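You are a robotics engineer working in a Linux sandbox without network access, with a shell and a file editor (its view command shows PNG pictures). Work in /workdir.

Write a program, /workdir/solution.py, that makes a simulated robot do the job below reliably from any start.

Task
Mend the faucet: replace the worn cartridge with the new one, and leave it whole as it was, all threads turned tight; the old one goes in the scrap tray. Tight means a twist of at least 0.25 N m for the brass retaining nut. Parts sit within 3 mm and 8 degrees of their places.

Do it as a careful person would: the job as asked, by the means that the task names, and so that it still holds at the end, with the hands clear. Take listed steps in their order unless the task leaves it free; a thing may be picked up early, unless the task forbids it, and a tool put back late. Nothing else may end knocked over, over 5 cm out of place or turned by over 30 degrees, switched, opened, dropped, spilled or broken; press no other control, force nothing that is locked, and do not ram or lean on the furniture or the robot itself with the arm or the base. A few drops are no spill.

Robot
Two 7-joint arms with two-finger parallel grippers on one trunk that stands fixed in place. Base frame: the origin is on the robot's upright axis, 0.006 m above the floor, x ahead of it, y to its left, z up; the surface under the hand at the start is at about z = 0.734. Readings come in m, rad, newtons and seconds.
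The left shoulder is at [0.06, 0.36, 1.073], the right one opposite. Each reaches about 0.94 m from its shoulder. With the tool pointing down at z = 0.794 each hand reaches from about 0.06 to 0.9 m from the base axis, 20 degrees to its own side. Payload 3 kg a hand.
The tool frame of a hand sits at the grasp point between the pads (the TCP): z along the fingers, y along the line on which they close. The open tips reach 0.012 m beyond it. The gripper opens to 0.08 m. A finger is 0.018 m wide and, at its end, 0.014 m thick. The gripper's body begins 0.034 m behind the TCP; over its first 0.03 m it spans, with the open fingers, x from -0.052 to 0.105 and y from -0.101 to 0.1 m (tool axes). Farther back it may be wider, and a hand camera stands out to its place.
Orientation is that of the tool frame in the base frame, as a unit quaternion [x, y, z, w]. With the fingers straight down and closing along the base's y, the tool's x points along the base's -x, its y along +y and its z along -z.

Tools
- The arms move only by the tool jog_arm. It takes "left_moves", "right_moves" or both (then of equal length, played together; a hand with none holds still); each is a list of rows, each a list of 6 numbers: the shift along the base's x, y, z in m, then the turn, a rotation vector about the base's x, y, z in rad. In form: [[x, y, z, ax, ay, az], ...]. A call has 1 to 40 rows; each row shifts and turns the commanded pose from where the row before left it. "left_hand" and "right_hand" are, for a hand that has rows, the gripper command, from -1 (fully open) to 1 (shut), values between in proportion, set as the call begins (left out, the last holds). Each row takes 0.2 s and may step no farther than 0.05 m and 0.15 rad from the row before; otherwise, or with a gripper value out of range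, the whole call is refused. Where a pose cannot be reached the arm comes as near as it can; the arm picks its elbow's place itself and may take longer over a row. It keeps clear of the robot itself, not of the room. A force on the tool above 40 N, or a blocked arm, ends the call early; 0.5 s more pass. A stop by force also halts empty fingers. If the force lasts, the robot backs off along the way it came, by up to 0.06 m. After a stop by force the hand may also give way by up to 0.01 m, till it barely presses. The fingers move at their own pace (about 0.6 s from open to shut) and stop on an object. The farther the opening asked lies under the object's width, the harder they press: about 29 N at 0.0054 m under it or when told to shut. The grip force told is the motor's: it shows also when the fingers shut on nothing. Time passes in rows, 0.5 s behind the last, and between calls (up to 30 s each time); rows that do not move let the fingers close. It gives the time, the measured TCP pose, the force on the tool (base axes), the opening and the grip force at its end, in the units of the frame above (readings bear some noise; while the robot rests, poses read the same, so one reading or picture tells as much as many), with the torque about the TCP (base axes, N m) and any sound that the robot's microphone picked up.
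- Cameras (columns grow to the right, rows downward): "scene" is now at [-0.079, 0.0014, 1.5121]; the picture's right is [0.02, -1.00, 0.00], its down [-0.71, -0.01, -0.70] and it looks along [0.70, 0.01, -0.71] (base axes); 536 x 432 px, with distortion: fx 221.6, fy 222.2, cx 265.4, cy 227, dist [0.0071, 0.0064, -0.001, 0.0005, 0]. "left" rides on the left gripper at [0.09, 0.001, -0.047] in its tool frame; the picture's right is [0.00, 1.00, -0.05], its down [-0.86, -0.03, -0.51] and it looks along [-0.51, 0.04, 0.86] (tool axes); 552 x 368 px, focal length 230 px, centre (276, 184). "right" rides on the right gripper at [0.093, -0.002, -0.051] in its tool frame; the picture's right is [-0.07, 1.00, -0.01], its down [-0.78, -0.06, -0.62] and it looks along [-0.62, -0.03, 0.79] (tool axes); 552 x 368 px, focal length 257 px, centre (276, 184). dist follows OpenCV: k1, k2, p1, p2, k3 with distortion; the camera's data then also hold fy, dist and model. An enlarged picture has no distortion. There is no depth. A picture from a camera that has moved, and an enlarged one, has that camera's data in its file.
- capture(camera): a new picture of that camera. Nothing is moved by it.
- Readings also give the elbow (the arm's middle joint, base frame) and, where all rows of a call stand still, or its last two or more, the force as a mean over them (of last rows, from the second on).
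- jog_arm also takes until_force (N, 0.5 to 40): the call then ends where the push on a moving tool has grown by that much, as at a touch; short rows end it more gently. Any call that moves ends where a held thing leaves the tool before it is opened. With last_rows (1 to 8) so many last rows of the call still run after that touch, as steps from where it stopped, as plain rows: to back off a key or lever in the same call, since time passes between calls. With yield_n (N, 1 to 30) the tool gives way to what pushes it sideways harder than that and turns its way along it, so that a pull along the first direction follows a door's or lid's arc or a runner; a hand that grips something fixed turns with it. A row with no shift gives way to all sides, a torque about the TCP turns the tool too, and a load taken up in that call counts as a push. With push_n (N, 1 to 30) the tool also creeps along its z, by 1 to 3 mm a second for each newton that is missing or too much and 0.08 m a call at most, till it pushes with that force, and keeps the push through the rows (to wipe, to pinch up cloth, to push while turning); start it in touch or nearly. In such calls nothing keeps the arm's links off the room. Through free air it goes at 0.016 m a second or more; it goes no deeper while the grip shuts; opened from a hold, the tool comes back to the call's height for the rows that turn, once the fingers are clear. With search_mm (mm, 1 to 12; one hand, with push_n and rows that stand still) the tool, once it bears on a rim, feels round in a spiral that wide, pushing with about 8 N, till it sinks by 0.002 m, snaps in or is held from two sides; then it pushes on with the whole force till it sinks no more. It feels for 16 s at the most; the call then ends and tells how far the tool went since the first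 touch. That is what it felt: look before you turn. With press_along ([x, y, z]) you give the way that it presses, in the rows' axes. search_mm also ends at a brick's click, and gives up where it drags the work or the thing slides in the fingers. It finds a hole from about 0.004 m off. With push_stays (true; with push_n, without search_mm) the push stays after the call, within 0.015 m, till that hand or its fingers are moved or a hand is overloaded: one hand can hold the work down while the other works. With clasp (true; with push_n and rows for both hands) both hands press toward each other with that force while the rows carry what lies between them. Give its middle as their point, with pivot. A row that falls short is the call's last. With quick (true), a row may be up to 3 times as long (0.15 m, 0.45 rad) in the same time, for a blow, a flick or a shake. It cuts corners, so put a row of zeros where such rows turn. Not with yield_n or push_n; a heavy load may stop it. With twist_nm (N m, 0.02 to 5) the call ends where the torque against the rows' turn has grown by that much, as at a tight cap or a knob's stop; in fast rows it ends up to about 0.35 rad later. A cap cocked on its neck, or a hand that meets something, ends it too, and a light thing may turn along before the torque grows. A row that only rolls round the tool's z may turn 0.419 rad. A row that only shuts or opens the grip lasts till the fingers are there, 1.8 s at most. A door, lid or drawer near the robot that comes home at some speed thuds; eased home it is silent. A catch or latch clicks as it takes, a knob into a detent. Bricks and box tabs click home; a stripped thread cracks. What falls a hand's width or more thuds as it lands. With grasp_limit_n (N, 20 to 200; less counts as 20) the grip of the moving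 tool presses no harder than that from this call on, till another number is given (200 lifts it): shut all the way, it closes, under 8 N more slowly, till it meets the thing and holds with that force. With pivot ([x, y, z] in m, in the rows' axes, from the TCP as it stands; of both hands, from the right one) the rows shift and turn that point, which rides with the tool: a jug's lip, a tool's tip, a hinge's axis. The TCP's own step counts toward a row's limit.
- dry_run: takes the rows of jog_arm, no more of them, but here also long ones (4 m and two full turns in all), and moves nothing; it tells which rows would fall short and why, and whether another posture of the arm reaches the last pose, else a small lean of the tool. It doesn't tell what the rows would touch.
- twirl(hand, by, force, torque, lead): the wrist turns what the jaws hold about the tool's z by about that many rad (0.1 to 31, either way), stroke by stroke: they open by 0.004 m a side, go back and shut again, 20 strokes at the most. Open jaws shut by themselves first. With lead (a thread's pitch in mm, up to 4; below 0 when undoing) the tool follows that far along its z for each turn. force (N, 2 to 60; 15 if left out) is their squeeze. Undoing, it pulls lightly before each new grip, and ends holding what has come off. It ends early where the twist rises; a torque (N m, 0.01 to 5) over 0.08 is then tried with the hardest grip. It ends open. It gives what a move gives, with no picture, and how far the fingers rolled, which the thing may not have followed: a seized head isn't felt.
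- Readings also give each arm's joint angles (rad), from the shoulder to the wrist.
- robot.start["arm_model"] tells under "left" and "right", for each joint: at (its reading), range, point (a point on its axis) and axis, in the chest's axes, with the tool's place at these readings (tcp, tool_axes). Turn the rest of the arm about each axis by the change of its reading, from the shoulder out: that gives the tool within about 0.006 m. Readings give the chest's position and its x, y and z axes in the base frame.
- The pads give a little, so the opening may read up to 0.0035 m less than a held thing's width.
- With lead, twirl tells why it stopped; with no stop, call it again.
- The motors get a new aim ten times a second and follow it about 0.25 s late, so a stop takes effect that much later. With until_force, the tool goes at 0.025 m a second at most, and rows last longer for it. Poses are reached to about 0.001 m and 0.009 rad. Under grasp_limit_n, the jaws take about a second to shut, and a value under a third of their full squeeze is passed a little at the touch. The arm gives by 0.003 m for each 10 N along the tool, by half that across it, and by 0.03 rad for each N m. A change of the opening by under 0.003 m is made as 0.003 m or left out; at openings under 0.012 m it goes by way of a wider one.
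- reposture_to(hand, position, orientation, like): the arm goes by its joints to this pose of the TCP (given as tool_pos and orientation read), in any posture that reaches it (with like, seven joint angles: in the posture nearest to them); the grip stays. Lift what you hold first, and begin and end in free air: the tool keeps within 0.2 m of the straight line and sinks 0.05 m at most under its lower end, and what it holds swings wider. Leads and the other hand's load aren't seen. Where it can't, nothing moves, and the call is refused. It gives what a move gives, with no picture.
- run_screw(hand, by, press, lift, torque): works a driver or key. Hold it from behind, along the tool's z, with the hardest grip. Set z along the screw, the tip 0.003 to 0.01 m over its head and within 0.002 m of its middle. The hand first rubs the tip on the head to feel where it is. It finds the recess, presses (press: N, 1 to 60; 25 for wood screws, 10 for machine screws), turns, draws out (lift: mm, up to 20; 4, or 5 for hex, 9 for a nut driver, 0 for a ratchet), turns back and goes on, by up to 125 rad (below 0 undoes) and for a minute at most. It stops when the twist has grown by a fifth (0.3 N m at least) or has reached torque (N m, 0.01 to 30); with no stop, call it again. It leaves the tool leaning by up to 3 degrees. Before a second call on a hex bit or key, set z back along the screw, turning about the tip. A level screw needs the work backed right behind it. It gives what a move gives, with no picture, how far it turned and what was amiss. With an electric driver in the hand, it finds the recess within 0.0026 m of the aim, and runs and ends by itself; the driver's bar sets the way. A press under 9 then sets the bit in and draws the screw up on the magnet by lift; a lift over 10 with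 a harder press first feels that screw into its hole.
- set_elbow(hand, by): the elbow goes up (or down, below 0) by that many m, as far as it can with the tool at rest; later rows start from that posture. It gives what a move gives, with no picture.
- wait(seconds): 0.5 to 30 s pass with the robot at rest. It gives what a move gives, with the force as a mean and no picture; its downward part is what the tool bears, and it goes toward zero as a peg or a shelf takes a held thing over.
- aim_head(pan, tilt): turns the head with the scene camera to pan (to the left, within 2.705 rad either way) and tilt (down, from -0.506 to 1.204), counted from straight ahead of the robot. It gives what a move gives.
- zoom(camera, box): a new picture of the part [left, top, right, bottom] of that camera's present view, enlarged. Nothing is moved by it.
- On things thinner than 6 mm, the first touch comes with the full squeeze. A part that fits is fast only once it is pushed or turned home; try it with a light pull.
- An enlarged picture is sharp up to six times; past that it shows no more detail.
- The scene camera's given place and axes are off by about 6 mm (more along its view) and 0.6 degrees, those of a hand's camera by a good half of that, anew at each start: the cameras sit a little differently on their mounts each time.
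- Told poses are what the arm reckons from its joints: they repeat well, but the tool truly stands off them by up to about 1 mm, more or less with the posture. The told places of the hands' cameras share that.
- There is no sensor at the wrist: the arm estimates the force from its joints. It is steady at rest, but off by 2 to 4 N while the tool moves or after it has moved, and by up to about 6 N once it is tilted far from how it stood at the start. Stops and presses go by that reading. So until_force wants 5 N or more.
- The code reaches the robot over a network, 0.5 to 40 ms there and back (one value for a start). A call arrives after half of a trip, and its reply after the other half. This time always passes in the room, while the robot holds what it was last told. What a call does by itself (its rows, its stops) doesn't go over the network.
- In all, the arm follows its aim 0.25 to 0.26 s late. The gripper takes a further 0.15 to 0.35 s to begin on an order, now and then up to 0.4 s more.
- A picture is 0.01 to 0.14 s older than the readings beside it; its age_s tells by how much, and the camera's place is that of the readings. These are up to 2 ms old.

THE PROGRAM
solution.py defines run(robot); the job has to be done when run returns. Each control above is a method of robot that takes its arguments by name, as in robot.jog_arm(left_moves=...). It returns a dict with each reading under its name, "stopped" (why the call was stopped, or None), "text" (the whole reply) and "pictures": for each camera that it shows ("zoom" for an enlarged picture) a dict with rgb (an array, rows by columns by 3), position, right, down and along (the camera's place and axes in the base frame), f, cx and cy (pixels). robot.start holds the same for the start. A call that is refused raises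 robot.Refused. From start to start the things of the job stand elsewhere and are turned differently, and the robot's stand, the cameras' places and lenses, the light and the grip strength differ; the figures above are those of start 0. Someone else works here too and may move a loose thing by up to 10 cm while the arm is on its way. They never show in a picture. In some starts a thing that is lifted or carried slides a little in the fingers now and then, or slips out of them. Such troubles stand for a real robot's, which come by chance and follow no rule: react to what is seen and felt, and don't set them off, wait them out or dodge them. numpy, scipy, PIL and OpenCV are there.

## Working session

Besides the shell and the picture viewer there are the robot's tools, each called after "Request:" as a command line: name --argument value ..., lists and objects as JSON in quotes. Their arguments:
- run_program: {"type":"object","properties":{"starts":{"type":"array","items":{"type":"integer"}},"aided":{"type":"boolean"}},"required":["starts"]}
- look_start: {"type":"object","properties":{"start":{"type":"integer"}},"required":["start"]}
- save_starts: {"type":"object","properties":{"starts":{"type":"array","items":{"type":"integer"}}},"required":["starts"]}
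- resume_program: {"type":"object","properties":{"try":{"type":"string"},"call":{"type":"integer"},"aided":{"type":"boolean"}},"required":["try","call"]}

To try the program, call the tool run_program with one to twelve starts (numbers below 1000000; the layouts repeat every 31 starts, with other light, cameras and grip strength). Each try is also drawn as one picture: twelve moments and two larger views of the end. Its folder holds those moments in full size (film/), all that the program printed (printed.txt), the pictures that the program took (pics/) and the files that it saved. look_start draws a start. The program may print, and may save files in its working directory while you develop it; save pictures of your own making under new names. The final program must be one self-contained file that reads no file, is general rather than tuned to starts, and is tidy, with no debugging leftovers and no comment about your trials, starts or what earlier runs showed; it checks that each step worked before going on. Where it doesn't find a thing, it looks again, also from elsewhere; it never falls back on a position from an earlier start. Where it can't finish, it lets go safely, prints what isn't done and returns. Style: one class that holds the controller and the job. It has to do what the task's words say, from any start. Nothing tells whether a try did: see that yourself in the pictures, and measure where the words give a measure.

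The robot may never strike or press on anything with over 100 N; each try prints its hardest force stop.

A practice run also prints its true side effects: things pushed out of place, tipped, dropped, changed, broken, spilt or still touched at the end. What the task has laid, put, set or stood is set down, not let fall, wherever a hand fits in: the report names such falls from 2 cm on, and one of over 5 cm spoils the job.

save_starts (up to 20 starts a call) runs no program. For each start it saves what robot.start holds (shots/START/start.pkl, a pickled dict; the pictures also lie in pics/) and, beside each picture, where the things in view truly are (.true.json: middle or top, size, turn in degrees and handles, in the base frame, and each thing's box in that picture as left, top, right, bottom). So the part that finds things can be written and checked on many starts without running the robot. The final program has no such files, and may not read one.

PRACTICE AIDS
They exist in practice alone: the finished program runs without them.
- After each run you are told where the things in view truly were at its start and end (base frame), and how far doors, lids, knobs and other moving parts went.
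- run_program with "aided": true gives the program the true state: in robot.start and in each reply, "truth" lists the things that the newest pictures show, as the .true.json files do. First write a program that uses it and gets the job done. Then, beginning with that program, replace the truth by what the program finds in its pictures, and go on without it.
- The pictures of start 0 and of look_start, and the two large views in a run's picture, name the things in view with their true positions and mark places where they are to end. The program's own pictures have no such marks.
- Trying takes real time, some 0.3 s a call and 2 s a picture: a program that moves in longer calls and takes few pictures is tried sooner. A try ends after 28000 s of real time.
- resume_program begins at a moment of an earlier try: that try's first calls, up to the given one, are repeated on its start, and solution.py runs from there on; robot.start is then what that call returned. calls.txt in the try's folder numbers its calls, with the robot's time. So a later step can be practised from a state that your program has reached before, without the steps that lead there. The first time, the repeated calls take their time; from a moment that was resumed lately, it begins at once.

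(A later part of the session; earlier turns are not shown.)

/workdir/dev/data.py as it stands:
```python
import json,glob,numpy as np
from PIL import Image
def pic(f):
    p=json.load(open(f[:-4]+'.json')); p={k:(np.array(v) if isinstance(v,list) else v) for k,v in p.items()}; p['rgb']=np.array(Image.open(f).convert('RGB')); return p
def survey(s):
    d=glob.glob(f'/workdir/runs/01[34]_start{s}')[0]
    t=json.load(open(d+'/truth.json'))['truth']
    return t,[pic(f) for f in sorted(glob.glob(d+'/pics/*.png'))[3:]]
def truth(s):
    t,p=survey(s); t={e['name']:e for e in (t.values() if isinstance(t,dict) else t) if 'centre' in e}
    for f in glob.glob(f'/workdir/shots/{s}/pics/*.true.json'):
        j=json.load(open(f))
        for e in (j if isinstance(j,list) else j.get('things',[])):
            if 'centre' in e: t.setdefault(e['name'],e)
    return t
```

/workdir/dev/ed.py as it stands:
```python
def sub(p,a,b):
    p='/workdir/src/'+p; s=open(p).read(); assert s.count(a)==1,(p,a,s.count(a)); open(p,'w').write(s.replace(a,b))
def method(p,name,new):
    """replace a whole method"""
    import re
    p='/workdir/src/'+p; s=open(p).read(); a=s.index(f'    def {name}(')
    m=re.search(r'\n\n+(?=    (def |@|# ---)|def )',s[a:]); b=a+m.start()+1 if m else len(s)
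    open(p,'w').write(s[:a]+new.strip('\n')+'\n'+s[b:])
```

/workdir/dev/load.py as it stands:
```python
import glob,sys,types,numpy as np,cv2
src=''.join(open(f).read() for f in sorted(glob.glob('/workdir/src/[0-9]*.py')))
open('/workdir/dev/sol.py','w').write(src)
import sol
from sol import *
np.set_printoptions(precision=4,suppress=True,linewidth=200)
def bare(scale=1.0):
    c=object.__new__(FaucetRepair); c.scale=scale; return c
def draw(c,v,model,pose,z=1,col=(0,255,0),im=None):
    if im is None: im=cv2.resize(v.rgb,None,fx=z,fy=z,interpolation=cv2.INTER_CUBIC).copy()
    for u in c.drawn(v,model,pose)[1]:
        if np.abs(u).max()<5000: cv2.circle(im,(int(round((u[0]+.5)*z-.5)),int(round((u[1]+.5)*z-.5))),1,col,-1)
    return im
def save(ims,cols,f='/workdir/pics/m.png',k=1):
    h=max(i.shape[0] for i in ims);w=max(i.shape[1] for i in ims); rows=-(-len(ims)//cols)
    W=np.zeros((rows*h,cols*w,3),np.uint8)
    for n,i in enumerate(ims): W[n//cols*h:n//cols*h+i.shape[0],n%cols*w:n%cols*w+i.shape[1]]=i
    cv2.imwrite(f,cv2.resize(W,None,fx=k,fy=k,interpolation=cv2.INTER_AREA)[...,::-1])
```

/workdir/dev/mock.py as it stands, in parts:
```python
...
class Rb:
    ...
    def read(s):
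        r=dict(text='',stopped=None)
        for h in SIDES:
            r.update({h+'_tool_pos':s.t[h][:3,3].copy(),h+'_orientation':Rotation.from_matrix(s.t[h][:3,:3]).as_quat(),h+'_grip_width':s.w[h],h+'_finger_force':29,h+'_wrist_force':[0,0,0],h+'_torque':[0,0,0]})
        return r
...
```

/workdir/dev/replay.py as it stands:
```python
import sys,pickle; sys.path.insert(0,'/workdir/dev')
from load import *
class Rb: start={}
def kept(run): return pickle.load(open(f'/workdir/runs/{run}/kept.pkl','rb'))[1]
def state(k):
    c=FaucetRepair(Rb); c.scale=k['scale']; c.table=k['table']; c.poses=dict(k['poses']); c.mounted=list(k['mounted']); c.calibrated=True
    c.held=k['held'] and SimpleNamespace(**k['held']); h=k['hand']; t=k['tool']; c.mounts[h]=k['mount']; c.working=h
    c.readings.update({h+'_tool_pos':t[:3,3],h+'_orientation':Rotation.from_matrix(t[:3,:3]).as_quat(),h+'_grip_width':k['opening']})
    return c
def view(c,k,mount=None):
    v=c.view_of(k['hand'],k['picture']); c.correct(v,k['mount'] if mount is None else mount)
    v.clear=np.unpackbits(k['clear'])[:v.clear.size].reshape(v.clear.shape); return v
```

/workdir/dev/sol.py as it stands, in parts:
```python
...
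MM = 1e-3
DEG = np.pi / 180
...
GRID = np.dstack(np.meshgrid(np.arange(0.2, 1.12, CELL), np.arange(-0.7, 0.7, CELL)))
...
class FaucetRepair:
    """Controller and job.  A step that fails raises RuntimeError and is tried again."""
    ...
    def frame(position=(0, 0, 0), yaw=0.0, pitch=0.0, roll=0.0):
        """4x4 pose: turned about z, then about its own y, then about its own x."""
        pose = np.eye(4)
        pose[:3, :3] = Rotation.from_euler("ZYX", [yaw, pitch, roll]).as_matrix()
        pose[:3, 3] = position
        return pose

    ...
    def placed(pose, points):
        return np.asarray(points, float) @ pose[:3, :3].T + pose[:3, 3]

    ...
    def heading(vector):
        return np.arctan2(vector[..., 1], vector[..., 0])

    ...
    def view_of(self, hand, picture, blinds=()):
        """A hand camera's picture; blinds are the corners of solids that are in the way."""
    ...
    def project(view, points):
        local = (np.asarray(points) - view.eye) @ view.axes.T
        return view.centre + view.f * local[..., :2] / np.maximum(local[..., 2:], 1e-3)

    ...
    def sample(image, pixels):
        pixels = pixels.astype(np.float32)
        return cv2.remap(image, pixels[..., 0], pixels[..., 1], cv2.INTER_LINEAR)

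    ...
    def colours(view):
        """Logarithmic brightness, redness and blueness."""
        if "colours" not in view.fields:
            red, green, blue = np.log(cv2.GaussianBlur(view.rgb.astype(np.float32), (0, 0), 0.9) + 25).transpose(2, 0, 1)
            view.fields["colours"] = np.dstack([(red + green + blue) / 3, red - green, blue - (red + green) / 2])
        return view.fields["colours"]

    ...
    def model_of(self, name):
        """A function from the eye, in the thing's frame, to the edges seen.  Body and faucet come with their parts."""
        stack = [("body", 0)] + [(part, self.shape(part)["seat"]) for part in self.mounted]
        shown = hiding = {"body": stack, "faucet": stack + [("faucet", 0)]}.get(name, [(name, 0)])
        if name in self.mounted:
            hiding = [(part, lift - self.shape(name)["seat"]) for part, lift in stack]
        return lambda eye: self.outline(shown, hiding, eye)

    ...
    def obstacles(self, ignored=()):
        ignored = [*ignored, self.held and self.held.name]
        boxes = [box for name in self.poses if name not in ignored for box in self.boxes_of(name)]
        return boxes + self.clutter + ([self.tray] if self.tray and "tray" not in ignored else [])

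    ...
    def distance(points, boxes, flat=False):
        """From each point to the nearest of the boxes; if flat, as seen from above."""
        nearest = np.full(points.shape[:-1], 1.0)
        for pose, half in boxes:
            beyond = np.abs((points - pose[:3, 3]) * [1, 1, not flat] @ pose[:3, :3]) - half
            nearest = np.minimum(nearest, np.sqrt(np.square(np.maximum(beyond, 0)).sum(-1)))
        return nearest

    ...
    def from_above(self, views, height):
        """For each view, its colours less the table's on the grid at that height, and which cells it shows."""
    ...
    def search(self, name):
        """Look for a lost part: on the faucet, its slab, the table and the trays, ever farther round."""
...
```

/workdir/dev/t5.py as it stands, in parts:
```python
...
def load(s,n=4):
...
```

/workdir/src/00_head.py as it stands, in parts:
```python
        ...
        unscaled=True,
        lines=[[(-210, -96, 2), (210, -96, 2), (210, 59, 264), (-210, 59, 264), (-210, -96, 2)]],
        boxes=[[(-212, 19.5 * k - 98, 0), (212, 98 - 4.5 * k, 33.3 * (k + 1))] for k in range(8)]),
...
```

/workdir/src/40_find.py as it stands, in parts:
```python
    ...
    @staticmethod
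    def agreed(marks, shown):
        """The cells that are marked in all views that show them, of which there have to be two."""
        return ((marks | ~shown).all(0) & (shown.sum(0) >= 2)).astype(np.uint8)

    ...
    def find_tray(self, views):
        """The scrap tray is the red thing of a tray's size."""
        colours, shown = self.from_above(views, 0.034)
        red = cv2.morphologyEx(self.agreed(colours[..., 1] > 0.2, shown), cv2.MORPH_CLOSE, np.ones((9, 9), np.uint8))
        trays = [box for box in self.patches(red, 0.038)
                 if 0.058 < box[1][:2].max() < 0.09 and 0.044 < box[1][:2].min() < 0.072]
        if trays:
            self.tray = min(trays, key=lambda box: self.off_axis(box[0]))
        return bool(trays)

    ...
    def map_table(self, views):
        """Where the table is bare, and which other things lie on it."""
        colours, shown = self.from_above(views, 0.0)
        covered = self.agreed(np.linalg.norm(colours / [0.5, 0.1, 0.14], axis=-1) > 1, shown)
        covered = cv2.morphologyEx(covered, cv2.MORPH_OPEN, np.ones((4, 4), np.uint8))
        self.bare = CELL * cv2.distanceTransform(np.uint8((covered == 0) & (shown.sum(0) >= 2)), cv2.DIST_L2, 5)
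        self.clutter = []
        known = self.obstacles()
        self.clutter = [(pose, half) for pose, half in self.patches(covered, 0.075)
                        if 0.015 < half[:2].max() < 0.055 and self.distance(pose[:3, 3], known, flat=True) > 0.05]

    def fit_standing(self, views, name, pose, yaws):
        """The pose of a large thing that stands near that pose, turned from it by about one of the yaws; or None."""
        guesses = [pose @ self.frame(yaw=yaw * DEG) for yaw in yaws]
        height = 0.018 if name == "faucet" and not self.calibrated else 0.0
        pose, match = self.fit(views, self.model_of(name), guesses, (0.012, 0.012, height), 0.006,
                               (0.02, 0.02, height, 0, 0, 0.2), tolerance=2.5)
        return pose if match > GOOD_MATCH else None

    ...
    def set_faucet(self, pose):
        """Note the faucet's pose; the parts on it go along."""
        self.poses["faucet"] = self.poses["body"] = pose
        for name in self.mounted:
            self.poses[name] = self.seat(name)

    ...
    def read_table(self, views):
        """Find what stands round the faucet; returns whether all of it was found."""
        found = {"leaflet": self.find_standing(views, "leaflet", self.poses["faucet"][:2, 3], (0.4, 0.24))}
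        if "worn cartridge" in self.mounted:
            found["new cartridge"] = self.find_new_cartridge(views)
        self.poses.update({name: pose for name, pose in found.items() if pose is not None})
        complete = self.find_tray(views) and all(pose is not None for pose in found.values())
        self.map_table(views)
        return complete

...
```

View /workdir/pics/m.png

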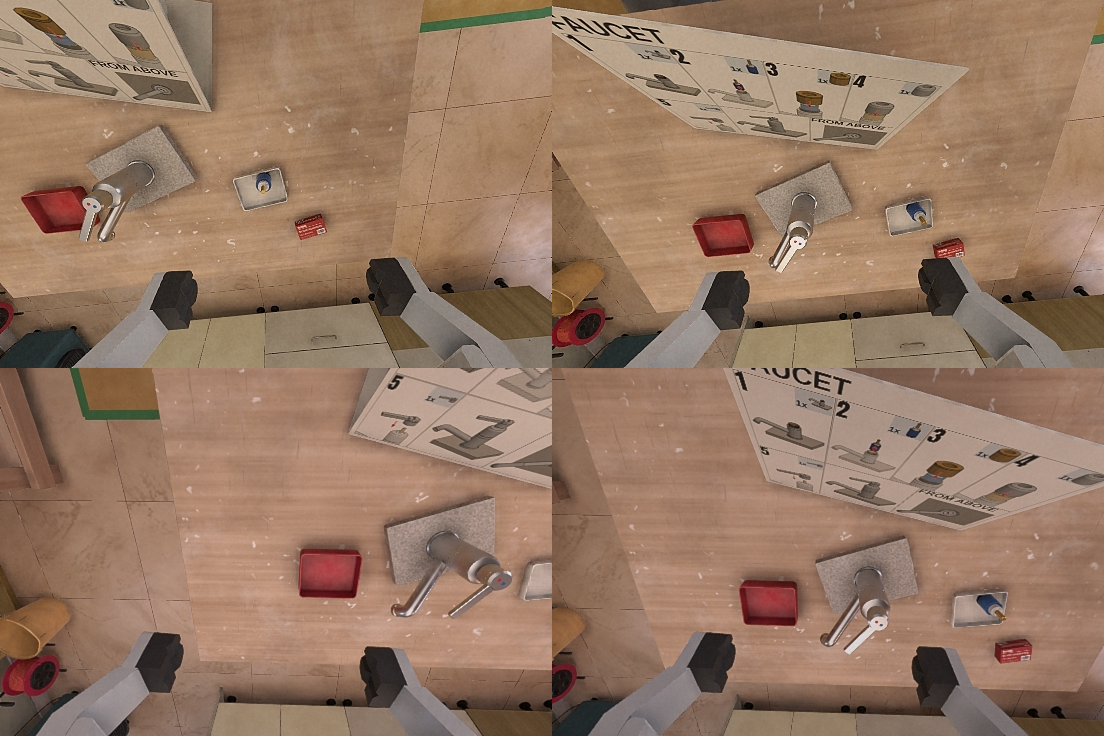

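```bash
cd /workdir && cat dev/t4.py | head -30; cat > dev/t8.py <<'E'
from replay import *
import glob
W=pickle.load(open('/workdir/dev/worlds.pkl','rb'))
for L in range(16):
    p=W[L]['poses']; print(L,np.round(FaucetRepair.placed(np.linalg.inv(p['leaflet']),p['faucet'][:3,3])[:2],3),round(FaucetRepair.heading(p['leaflet'][:3,0])/DEG),np.round(W[L]['tray'][1],3),round(W[L]['scale'],3),end=' | ')
ims=[]
for run in ('026_start35','026_start39','026_start32','025_start2'):
    K=kept(run); c=state(K[21]); mounts={k['hand']:k['mount'] for k in K}
    for k in K[1:4:2]:
        v=view(c,k,mounts[k['hand']])
        X,S=np.meshgrid(np.arange(-240,240),np.arange(330,-30,-1)); d=np.array([155,262])/np.hypot(155,262)
        pts=c.placed(c.poses['leaflet'],np.dstack([X,-96+S*d[0],2+S*d[1]])*MM)
        im=c.sample(v.rgb,c.project(v,pts)); im[30::50,:8]=(255,0,0); im[:8,40::50]=(255,0,0); ims.append(im)
save(ims[:6],3)
E
cd dev; python t8.py
```

```text
import sys,pickle,glob,time; sys.path.insert(0,'/workdir/dev')
from load import *
import data
from multiprocessing import Pool
class Rb: start={}
def one(s):
    cv2.setNumThreads(1)
    tr,pics=pickle.load(open(glob.glob(f'/workdir/runs/02[123]_start{s}')[0]+'/kept.pkl','rb'))
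    for k,v in data.truth(s).items(): tr.setdefault(k,v)
    c=FaucetRepair(Rb); views=[c.view_of(p,np.zeros(6)) for p in pics[:4]]
    ms=[]; of=c.fit
    def fit(*a,**k):
        r=of(*a,**k); ms.append(round(r[1],2)); return r
    c.fit=fit
    t0=time.process_time()
    f=c.find_standing(views,'faucet',(0.67,0),(0.24,0.34)); t1=time.process_time()
    T=tr['kitchen faucet']['foot_top_z'][0]
    out=f'{s}: '
    if f is None: return out+f'no faucet {ms}',[v.rgb for v in views]
    c.table=f[2,3]; c.set_faucet(f)
    out+=f"F {np.round(1e3*(f[:3,3]-[*tr['dome cover']['centre'][:2],T]))} {c.wrapped(c.heading(f[:3,0])-(tr['kitchen faucet']['yaw']+215)*DEG)/DEG:.0f} "
    l=c.find_standing(views,'leaflet',f[:2,3],(0.4,0.24)); t2=time.process_time()
    if l is not None:
        c.poses['leaflet']=l; L=tr.get('faucet leaflet',dict(centre=[0,0,0],yaw=0))
        out+=f"L {np.round(1e3*(l[:3,3]-[*L['centre'][:2],T]))} {c.wrapped(c.heading(l[:3,0])-L['yaw']*DEG)/DEG:.0f} "
    n=c.find_new_cartridge(views)
    if n is not None: c.poses['new cartridge']=n; out+=f"N {np.round(1e3*(n[:2,3]-tr['new cartridge']['centre'][:2]))} "
    if c.find_tray(views): out+=f"T {np.round(1e3*(c.tray[0][:2,3]-tr['scrap tray']['centre'][:2]))} {np.round(2e3*c.tray[1][:2])} {tr['scrap tray']['size'][:2]} "
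    c.map_table(views)
    out+=f"C {[(np.round(p[:2,3],2).tolist(),np.round(h[:2],3).tolist()) for p,h in c.clutter]} box {np.round(tr['red bumper box']['centre'][:2],2) if 'red bumper box' in tr else None} {ms} t {t1-t0:.1f} {t2-t1:.1f}"
0 [ 0.023 -0.296] -93 [0.053 0.073 0.019] 1.0 | 1 [ 0.052 -0.205] 72 [0.069 0.054 0.019] 0.931 | 2 [ 0.057 -0.243] -114 [0.067 0.056 0.019] 0.989 | 3 [ 0.063 -0.214] -97 [0.076 0.054 0.019] 0.897 | 4 [ 0.036 -0.295] -102 [0.06  0.078 0.019] 0.954 | 5 [ 0.021 -0.244] 87 [0.067 0.064 0.019] 0.92 | 6 [ 0.003 -0.32 ] -89 [0.059 0.071 0.019] 0.994 | 7 [-0.002 -0.241] 96 [0.062 0.065 0.019] 0.931 | 8 [ 0.046 -0.213] -90 [0.056 0.072 0.019] 0.96 | 9 [-0.016 -0.277] -94 [0.07  0.06  0.019] 0.977 | 10 [ 0.049 -0.252] 90 [0.059 0.065 0.019] 0.977 | 11 [ 0.017 -0.245] 96 [0.058 0.067 0.019] 0.954 | 12 [ 0.07  -0.273] 70 [0.07  0.06  0.019] 0.96 | 13 [ 0.097 -0.248] 78 [0.064 0.056 0.019] 0.994 | 14 [ 0.093 -0.397] -90 [0.059 0.069 0.019] 0.966 | 15 [ 0.053 -0.232] 97 [0.076 0.064 0.019] 0.943 | 
```

View /workdir/pics/m.png

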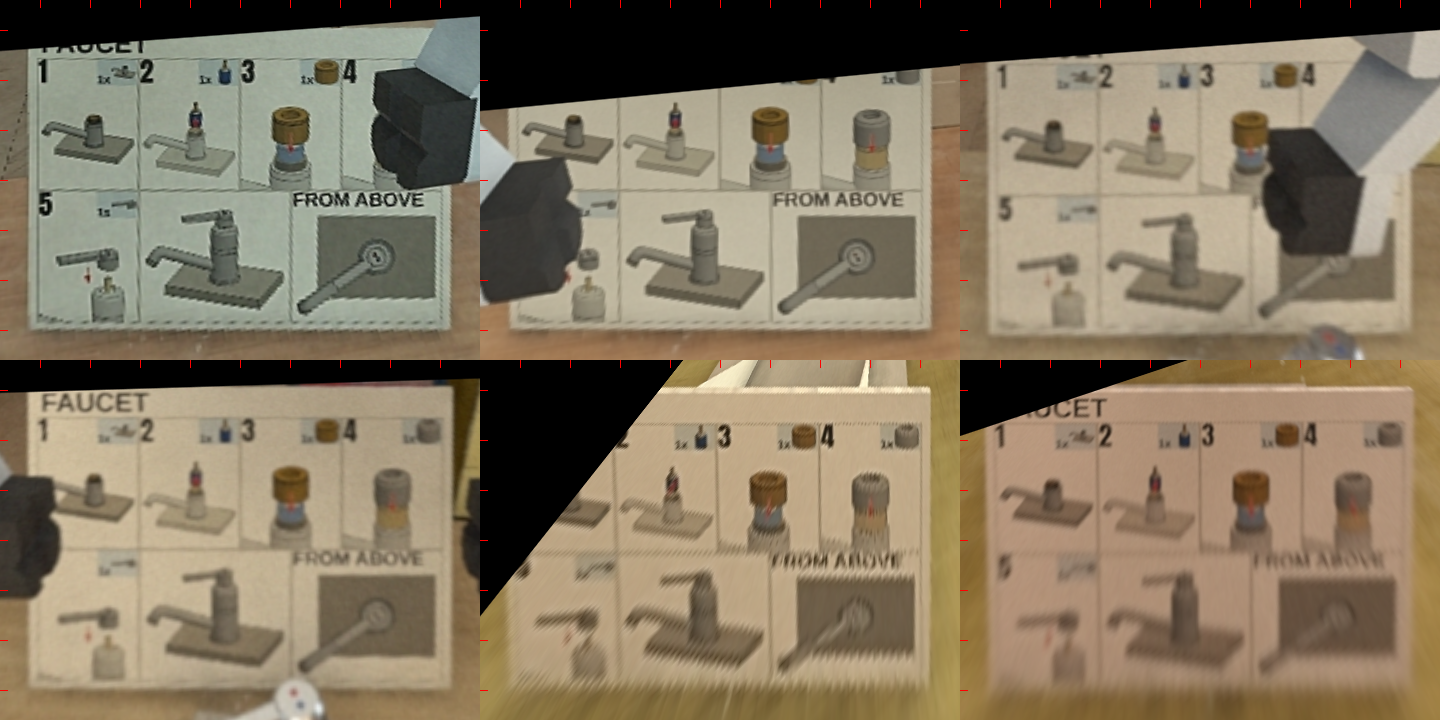

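```bash
cd /workdir/dev && cat > t4.py <<'E'
from replay import *
import glob,time,data
from multiprocessing import Pool
W=pickle.load(open('/workdir/dev/worlds.pkl','rb'))
def one(run):
    cv2.setNumThreads(1)
    L=int(run.split('start')[1])%31
    tr=data.truth(L); K=kept(run); c=FaucetRepair(Rb)
    if run<'024': views=[c.view_of('left',p) for p in K[:4]]
    else: views=[view(c,k,np.zeros(6)) for k in K[:4]]
    ms=[]; of=c.fit
    def fit(*a,**k):
        r=of(*a,**k); ms.append(round(r[1],2)); return r
    c.fit=fit; t0=time.process_time()
    f=c.find_standing(views,'faucet',(0.67,0),(0.24,0.34))
    T=tr['kitchen faucet']['foot_top_z'][0]; out=f'{run[1:3]}/{run[9:]}: '
    if f is None: return out+f'no faucet {ms}'
    c.table=f[2,3]; c.set_faucet(f); ok=c.read_table(views); d=lambda a,b:round(1e3*np.linalg.norm(a[:2,3]-np.array(b)[:2]))
    out+=f"{'' if ok else 'FAIL'} F{d(f,tr['dome cover']['centre'])}z{(f[2,3]-T)*1e3:.0f} "
    if 'leaflet' in c.poses: out+=f"L{d(c.poses['leaflet'],W[L]['poses']['leaflet'][:3,3])} "
    if 'new cartridge' in c.poses: out+=f"N{d(c.poses['new cartridge'],tr['new cartridge']['centre'])} "
    if c.tray: out+=f"T{d(c.tray[0],tr['scrap tray']['centre'])} {np.round(1e3*(np.sort(2*c.tray[1][:2])-np.sort(tr['scrap tray']['size'][:2]))).astype(int)} "
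    return out+f"{ms[1::2]} t{time.process_time()-t0:.0f}"
if __name__=='__main__':
    runs=sorted(r.split('/')[-1] for p in sys.argv[1:] for r in glob.glob('/workdir/runs/'+p))
    for o in Pool(2).imap(one,runs): print(o)
E
python - <<'E'
from ed import *
sub('00_head.py','''(-210, 59, 264), (-210, -96, 2)]],''','''(-210, 59, 264), (-210, -96, 2)],
               [(79, -79, 30), (197, -79, 30), (197, -38, 100), (79, -38, 100), (79, -79, 30)]],''')
method('40_find.py','find_standing','''
    def find_standing(self, views, name, centre, spread, back=0.0):
        """The pose of a large thing that stands, turned any way, about that far back from the centre; or None."""
        guesses = [self.frame((*centre, self.table), yaw * DEG) @ self.frame((0, back, 0)) for yaw in range(0, 360, 4)]
        height = 0.015 if name == "faucet" and not self.calibrated else 0.0
        rough, _ = self.fit(views, self.model_of(name), guesses, (*spread, 0), 0.012, (0.02, 0.02, height, 0, 0, 0.2),
                            tries=12, tolerance=2.5)
        return self.fit_standing(views, name, rough, (-4, -2, 0, 2, 4, 180))
''')
sub('40_find.py','guesses, (0.012, 0.012, height), 0.006,','guesses, (0.03, 0.03, height), 0.006,')
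sub('40_find.py','(0.4, 0.24))}','(0.17, 0.17), back=0.3)}')
sub('40_find.py','''    def agreed(marks, shown):
        """The cells that are marked in all views that show them, of which there have to be two."""
        return ((marks | ~shown).all(0) & (shown.sum(0) >= 2)).astype(np.uint8)''','''    def agreed(marks, shown, share):
        """The cells that are marked in that share of the views that show them, and in two at least."""
        return ((marks & shown).sum(0) >= np.maximum(share * shown.sum(0), 2)).astype(np.uint8)''')
sub('40_find.py','''        red = cv2.morphologyEx(self.agreed(colours[..., 1] > 0.2, shown), cv2.MORPH_CLOSE, np.ones((9, 9), np.uint8))
''','''        red = self.agreed(colours[..., 1] > 0.2, shown, 0.65)
        red = cv2.morphologyEx(red, cv2.MORPH_CLOSE, np.ones((9, 9), np.uint8))
''')
sub('40_find.py','axis=-1) > 1, shown)','axis=-1) > 1, shown, 0.85)')
E
OMP_NUM_THREADS=1 python t4.py '02[1-6]_*'
```

```text
21/0:  F6z-1 L4 N8 T3 [17  9] [0.44, 0.68] t17multiprocessing.pool.RemoteTraceback: 
"""
Traceback (most recent call last):
  File "/workdir/dev/t4.py", line 22, in one
    if c.tray: out+=f"T{d(c.tray[0],tr['scrap tray']['centre'])} {np.round(1e3*(np.sort(2*c.tray[1][:2])-np.sort(tr['scrap tray']['size'][:2]))).astype(int)} "
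                                    ~~^^^^^^^^^^^^^^
KeyError: 'scrap tray'
"""

The above exception was the direct cause of the following exception:

Traceback (most recent call last):
  File "/workdir/dev/t4.py", line 26, in <module>
    for o in Pool(2).imap(one,runs): print(o)
             ~~~~~~~~~~~~^^^^^^^^^^
KeyError: 'scrap tray'
```

```bash
cd /workdir/dev && python - <<'E'
s=open('t4.py').read()
s=s.replace("tr=data.truth(L);","tr={**data.truth(L),**pickle.load(open(glob.glob(f'/workdir/runs/02[123]_start{L}')[0]+'/kept.pkl','rb'))[0]};")
s=s.replace("print(o)","print(o,end=' | ')")
open('t4.py','w').write(s)
E
OMP_NUM_THREADS=1 python t4.py '02[1-6]_*'
```

```text
21/0:  F6z-1 L4 N8 T3 [17  9] [0.44, 0.68] t17 | 21/1:  F2z-3 L1 N10 T9 [16 15] [0.46, 0.7] t17 | 22/2:  F4z4 L2 N11 T13 [8 7] [0.48, 0.59] t16 | 22/3:  F4z-11 L6 N8 T5 [ 9 16] [0.4, 0.55] t16 | 22/4:  F3z1 L0 N12 T8 [17  9] [0.48, 0.68] t17 | multiprocessing.pool.RemoteTraceback: 
"""
Traceback (most recent call last):
  File "/workdir/dev/t4.py", line 22, in one
    if c.tray: out+=f"T{d(c.tray[0],tr['scrap tray']['centre'])} {np.round(1e3*(np.sort(2*c.tray[1][:2])-np.sort(tr['scrap tray']['size'][:2]))).astype(int)} "
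                                    ~~^^^^^^^^^^^^^^
KeyError: 'scrap tray'
"""

The above exception was the direct cause of the following exception:

Traceback (most recent call last):
  File "/workdir/dev/t4.py", line 26, in <module>
    for o in Pool(2).imap(one,runs): print(o,end=' | ')
             ~~~~~~~~~~~~^^^^^^^^^^
KeyError: 'scrap tray'
```

```bash
cd /workdir/dev && python - <<'E'
import pickle,glob,data
TR={}
for L in range(16):
    tr={}
    for r in sorted(glob.glob('/workdir/runs/02[4-6]_*')):
        if int(r.split('start')[1])%31==L: tr.update(pickle.load(open(r+'/kept.pkl','rb'))[1][3]['truth'])
    TR[L]={**data.truth(L),**tr}
pickle.dump(TR,open('truths.pkl','wb'))
print([(L,TR[L]['scrap tray']['size']) for L in TR])
s=open('t4.py').read()
import re
s=re.sub(r"tr=\{\*\*data.*?\[0\]\};","tr=pickle.load(open('/workdir/dev/truths.pkl','rb'))[L];",s)
open('t4.py','w').write(s)
E
OMP_NUM_THREADS=1 python t4.py '02[1-6]_*'
```

```text
21/0:  F6z-1 L4 N8 T3 [17  9] [0.44, 0.68] t17 | 21/1:  F2z-3 L1 N10 T9 [16 15] [0.46, 0.7] t17 | 22/2:  F4z4 L2 N11 T13 [8 7] [0.48, 0.59] t16 | 22/3:  F4z-11 L6 N8 T5 [ 9 16] [0.4, 0.55] t16 | 22/4:  F3z1 L0 N12 T8 [17  9] [0.48, 0.68] t16 | Traceback (most recent call last):
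  File "<stdin>", line 9, in <module>
KeyError: 'scrap tray'
multiprocessing.pool.RemoteTraceback: 
"""
Traceback (most recent call last):
  File "/workdir/dev/t4.py", line 22, in one
    if c.tray: out+=f"T{d(c.tray[0],tr['scrap tray']['centre'])} {np.round(1e3*(np.sort(2*c.tray[1][:2])-np.sort(tr['scrap tray']['size'][:2]))).astype(int)} "
                                    ~~^^^^^^^^^^^^^^
KeyError: 'scrap tray'
"""

The above exception was the direct cause of the following exception:

Traceback (most recent call last):
  File "/workdir/dev/t4.py", line 26, in <module>
    for o in Pool(2).imap(one,runs): print(o,end=' | ')
             ~~~~~~~~~~~~^^^^^^^^^^
KeyError: 'scrap tray'
```

```bash
cd /workdir/dev && python - <<'E'
import pickle,glob,data,re
TR={}
for L in range(16):
    tr={}
    for r in sorted(glob.glob('/workdir/runs/02[4-6]_*')):
        if int(r.split('start')[1])%31==L:
            for k in pickle.load(open(r+'/kept.pkl','rb'))[1][::-1]: tr.update(k['truth'])
    TR[L]={**data.truth(L),**tr}
pickle.dump(TR,open('truths.pkl','wb'))
s=open('t4.py').read()
s=re.sub(r"tr=\{\*\*data.*?\[0\]\};","tr=pickle.load(open('/workdir/dev/truths.pkl','rb'))[L];",s)
open('t4.py','w').write(s)
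print([TR[L]['scrap tray']['size'] for L in TR])
E
[ $? = 0 ] && OMP_NUM_THREADS=1 python t4.py '02[1-6]_*'
```

```text
[[0.146, 0.103, 0.035], [0.133, 0.104, 0.034], [0.14, 0.113, 0.033], [0.15, 0.111, 0.035], [0.149, 0.113, 0.036], [0.139, 0.116, 0.037], [0.138, 0.119, 0.036], [0.135, 0.117, 0.032], [0.148, 0.113, 0.033], [0.132, 0.117, 0.038], [0.144, 0.112, 0.034], [0.139, 0.114, 0.035], [0.137, 0.114, 0.036], [0.131, 0.11, 0.034], [0.137, 0.118, 0.034], [0.149, 0.114, 0.036]]
21/0:  F6z-1 L4 N8 T3 [17  9] [0.44, 0.68] t17 | 21/1:  F2z-3 L1 N10 T9 [16 15] [0.46, 0.7] t17 | 22/2:  F4z4 L2 N11 T13 [8 7] [0.48, 0.59] t16 | 22/3:  F4z-11 L6 N8 T5 [ 9 16] [0.4, 0.55] t16 | 22/4:  F3z1 L0 N12 T8 [17  9] [0.48, 0.68] t17 | 22/5:  F3z7 L4 N13 T8 [20  9] [0.4, 0.6] t17 | 22/6:  F5z6 L5 N8 T7 [ 8 14] [0.36, 0.64] t16 | 22/7:  F2z-4 L1 N662 T10 [14  2] [0.49, 0.74] t16 | 22/8:  F2z0 L2 N11 T4 [ 8 11] [0.49, 0.66] t17 | 23/10:  F5z-1 L1 N12 T17 [5 1] [0.4, 0.63] t17 | 23/11:  F1z-4 L2 N13 T9 [21  5] [0.44, 0.67] t16 | 23/12:  F1z-3 L1 N9 T10 [15 20] [0.39, 0.69] t16 | 23/13:  F2z7 L42 N9 T14 [10 -3] [0.47, 0.6] t16 | 23/14:  F3z5 L3 N9 T3 [13 10] [0.5, 0.68] t16 | 23/15:  F1z-1 L0 N9 T10 [18  3] [0.4, 0.66] t17 | 23/9:  F3z5 L2 N12 T9 [12 15] [0.49, 0.63] t16 | 24/0:  F7z-2 L2 N8 T2 [15 10] [0.42, 0.72] t16 | 24/11:  F1z-0 L1 N13 T10 [22  3] [0.49, 0.67] t16 | 25/1:  F3z-2 L1 N9 T9 [15 17] [0.47, 0.67] t17 | 25/10:  F7z1 L4 N12 T9 [18 25] [0.4, 0.59] t16 | 25/11:  F1z-1 L1 N13 T10 [22  3] [0.48, 0.67] t17 | 25/2:  F3z3 L1 N8 T12 [10  6] [0.46, 0.68] t17 | 25/3:  F6z-11 L8 N4 T5 [10 16] [0.39, 0.56] t17 | 25/5:  F3z6 L8 N13 T7 [20 13] [0.41, 0.58] t17 | 25/7:  F3z-5 L3 N8 T10 [18 13] [0.49, 0.74] t16 | 25/9:  F2z4 L4 N10 T9 [11 14] [0.48, 0.72] t16 | 26/1:  F3z-3 L1 N10 T9 [16 15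] [0.47, 0.66] t17 | 26/32:  F4z-3 L2 N10 T8 [17 17] [0.47, 0.64] t17 | 26/34:  F4z-14 L11 N4 T6 [13 21] [0.46, 0.62] t17 | 26/35:  F7z-3 L2 N14 T8 [12  8] [0.49, 0.73] t16 | 26/37:  F2z2 L6 N8 T9 [15 15] [0.43, 0.76] t17 | 26/38:  F7z-3 L7 N11 T8 [22 14] [0.41, 0.52] t16 | 26/39:  F3z-4 L2 N14 T3 [7 6] [0.47, 0.73] t16 | 26/42:  F2z4 L3 N9 T8 [22 10] [0.52, 0.69] t18 | 26/43:  F5z1 L4 N15 T13 [14 19] [0.44, 0.71] t16 | 26/44:  F2z1 L46 N14 T17 [ 6 -3] [0.44, 0.53] t17 | 26/45:  F4z4 L9 N14 T7 [13 11] [0.42, 0.71] t17 | 26/46:  F2z-4 L2 N5 T8 [14 11] [0.44, 0.64] t17 | 
```

```bash
cd /workdir/dev && cat > t8.py <<'E'
from replay import *
import glob
W=pickle.load(open('/workdir/dev/worlds.pkl','rb')); TR=pickle.load(open('truths.pkl','rb'))
print(W[13]['poses']['leaflet'][:3,3],TR[13]['faucet leaflet']['centre'])
for r in sorted(glob.glob('/workdir/runs/02[4-6]_*'))+['/x/022_start7']:
    run=r.split('/')[-1]; L=int(run.split('start')[1])%31; K=kept(run); c=FaucetRepair(Rb); c.table=W[L]['table']; c.set_faucet(W[L]['poses']['faucet'])
    views=[c.view_of('left',p) for p in K[:4]] if run<'024' else [view(c,k,np.zeros(6)) for k in K[:4]]
    colours,shown=c.from_above(views,0.022)
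    blue=np.array([cv2.dilate(l,None,iterations=3) for l in colours[...,2]*shown])
    blue=cv2.GaussianBlur(np.where(shown,blue,2).min(0)*(shown.sum(0)>=2),(0,0),1.5)
    d=np.linalg.norm(GRID-c.poses['faucet'][:2,3],axis=2); blue*=d<0.5
    near=np.linalg.norm(GRID-TR[L]['new cartridge']['centre'][:2],axis=2)<0.06
    i=(blue*~near).argmax()
    print(run[9:],round(float((blue*near).max()),2),round(float((blue*~near).max()),2),np.round(GRID.reshape(-1,2)[i],2),round(float(np.linalg.norm(np.array(TR[L]['new cartridge']['centre'][:2])-c.poses['faucet'][:2,3])),2),end=' | ')
E
python t8.py
```

```text
[ 0.443  -0.0314  0.749 ] [0.448, 0.009, 0.882]
0 0.72 0.29 [0.62 0.  ] 0.22 | 11 0.8 0.32 [ 0.39 -0.16] 0.23 | 1 0.65 0.18 [0.45 0.02] 0.24 | 10 0.8 0.35 [ 0.34 -0.17] 0.25 | 11 0.8 0.32 [ 0.39 -0.16] 0.23 | 2 0.63 0.38 [ 1.08 -0.34] 0.25 | 3 0.61 0.35 [ 0.7  -0.06] 0.23 | 5 0.57 0.23 [0.72 0.14] 0.22 | 7 0.79 0.34 [ 0.37 -0.16] 0.21 | 9 0.72 0.34 [0.61 0.01] 0.22 | 1 0.64 0.17 [0.45 0.02] 0.24 | 32 0.89 0.35 [0.44 0.03] 0.24 | 34 0.62 0.31 [ 0.68 -0.03] 0.23 | 35 0.63 0.27 [0.56 0.01] 0.25 | 37 0.71 0.22 [0.55 0.06] 0.29 | 38 0.77 0.36 [ 0.36 -0.16] 0.21 | 39 0.51 0.26 [ 0.65 -0.09] 0.2 | 42 0.7 0.27 [ 0.39 -0.16] 0.23 | 43 0.9 0.34 [ 0.36 -0.21] 0.23 | 44 0.6 0.19 [0.68 0.03] 0.29 | 45 0.87 0.4 [ 0.53 -0.46] 0.21 | 46 0.68 0.27 [ 0.36 -0.07] 0.21 | 7 0.36 0.4 [ 0.3  -0.15] 0.21 | 
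```

```bash
cd /workdir/dev
cat > t8.py <<'E'
from replay import *
import glob
W=pickle.load(open('/workdir/dev/worlds.pkl','rb')); TR=pickle.load(open('truths.pkl','rb'))
for r in sorted(glob.glob('/workdir/runs/02[4-6]_*'))+['/x/022_start7']:
    run=r.split('/')[-1]; L=int(run.split('start')[1])%31; K=kept(run); c=FaucetRepair(Rb); c.table=W[L]['table']; c.set_faucet(W[L]['poses']['faucet']); c.poses['leaflet']=W[L]['poses']['leaflet']
    views=[c.view_of('left',p) for p in K[:4]] if run<'024' else [view(c,k,np.zeros(6)) for k in K[:4]]
    colours,shown=c.from_above(views,0.022)
    blue=np.array([cv2.dilate(l,None,iterations=3) for l in colours[...,2]*shown])
    blue=np.sort(blue*shown,0)[::-1]
    blue=cv2.GaussianBlur(np.take_along_axis(blue,np.maximum(shown.sum(0)//2,1)[None],0)[0],(0,0),1.5)
    d=np.linalg.norm(GRID-c.poses['faucet'][:2,3],axis=2); blue*=(d<0.42)&(c.distance(np.dstack([GRID,0*d]),c.obstacles(),flat=True)>0)
    near=np.linalg.norm(GRID-TR[L]['new cartridge']['centre'][:2],axis=2)<0.06
    i=(blue*~near).argmax()
    print(run[9:],round(float((blue*near).max()),2),round(float((blue*~near).max()),2),np.round(GRID.reshape(-1,2)[i],2),end=' | ')
E
python t8.py
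```

```text
0 0.74 0.26 [0.6  0.13] | 11 0.83 0.29 [0.71 0.35] | 1 0.68 0.19 [ 0.75 -0.27] | 10 0.92 0.29 [0.79 0.36] | 11 0.83 0.29 [0.71 0.35] | 2 0.78 0.28 [0.7  0.05] | 3 0.73 0.34 [0.75 0.07] | 5 0.65 0.21 [0.47 0.4 ] | 7 0.8 0.3 [ 0.83 -0.  ] | 9 0.77 0.34 [0.7  0.09] | 1 0.68 0.19 [ 0.72 -0.2 ] | 32 0.93 0.36 [ 0.74 -0.14] | 34 0.78 0.33 [0.74 0.06] | 35 0.76 0.27 [0.54 0.14] | 37 0.72 0.23 [0.49 0.16] | 38 0.82 0.35 [ 0.36 -0.08] | 39 0.71 0.25 [0.64 0.02] | 42 0.73 0.29 [0.94 0.14] | 43 0.98 0.38 [ 0.81 -0.19] | 44 0.64 0.19 [0.78 0.01] | 45 0.89 0.39 [ 0.65 -0.23] | 46 0.71 0.3 [0.83 0.22] | 7 0.74 0.36 [ 0.37 -0.12] | 
```

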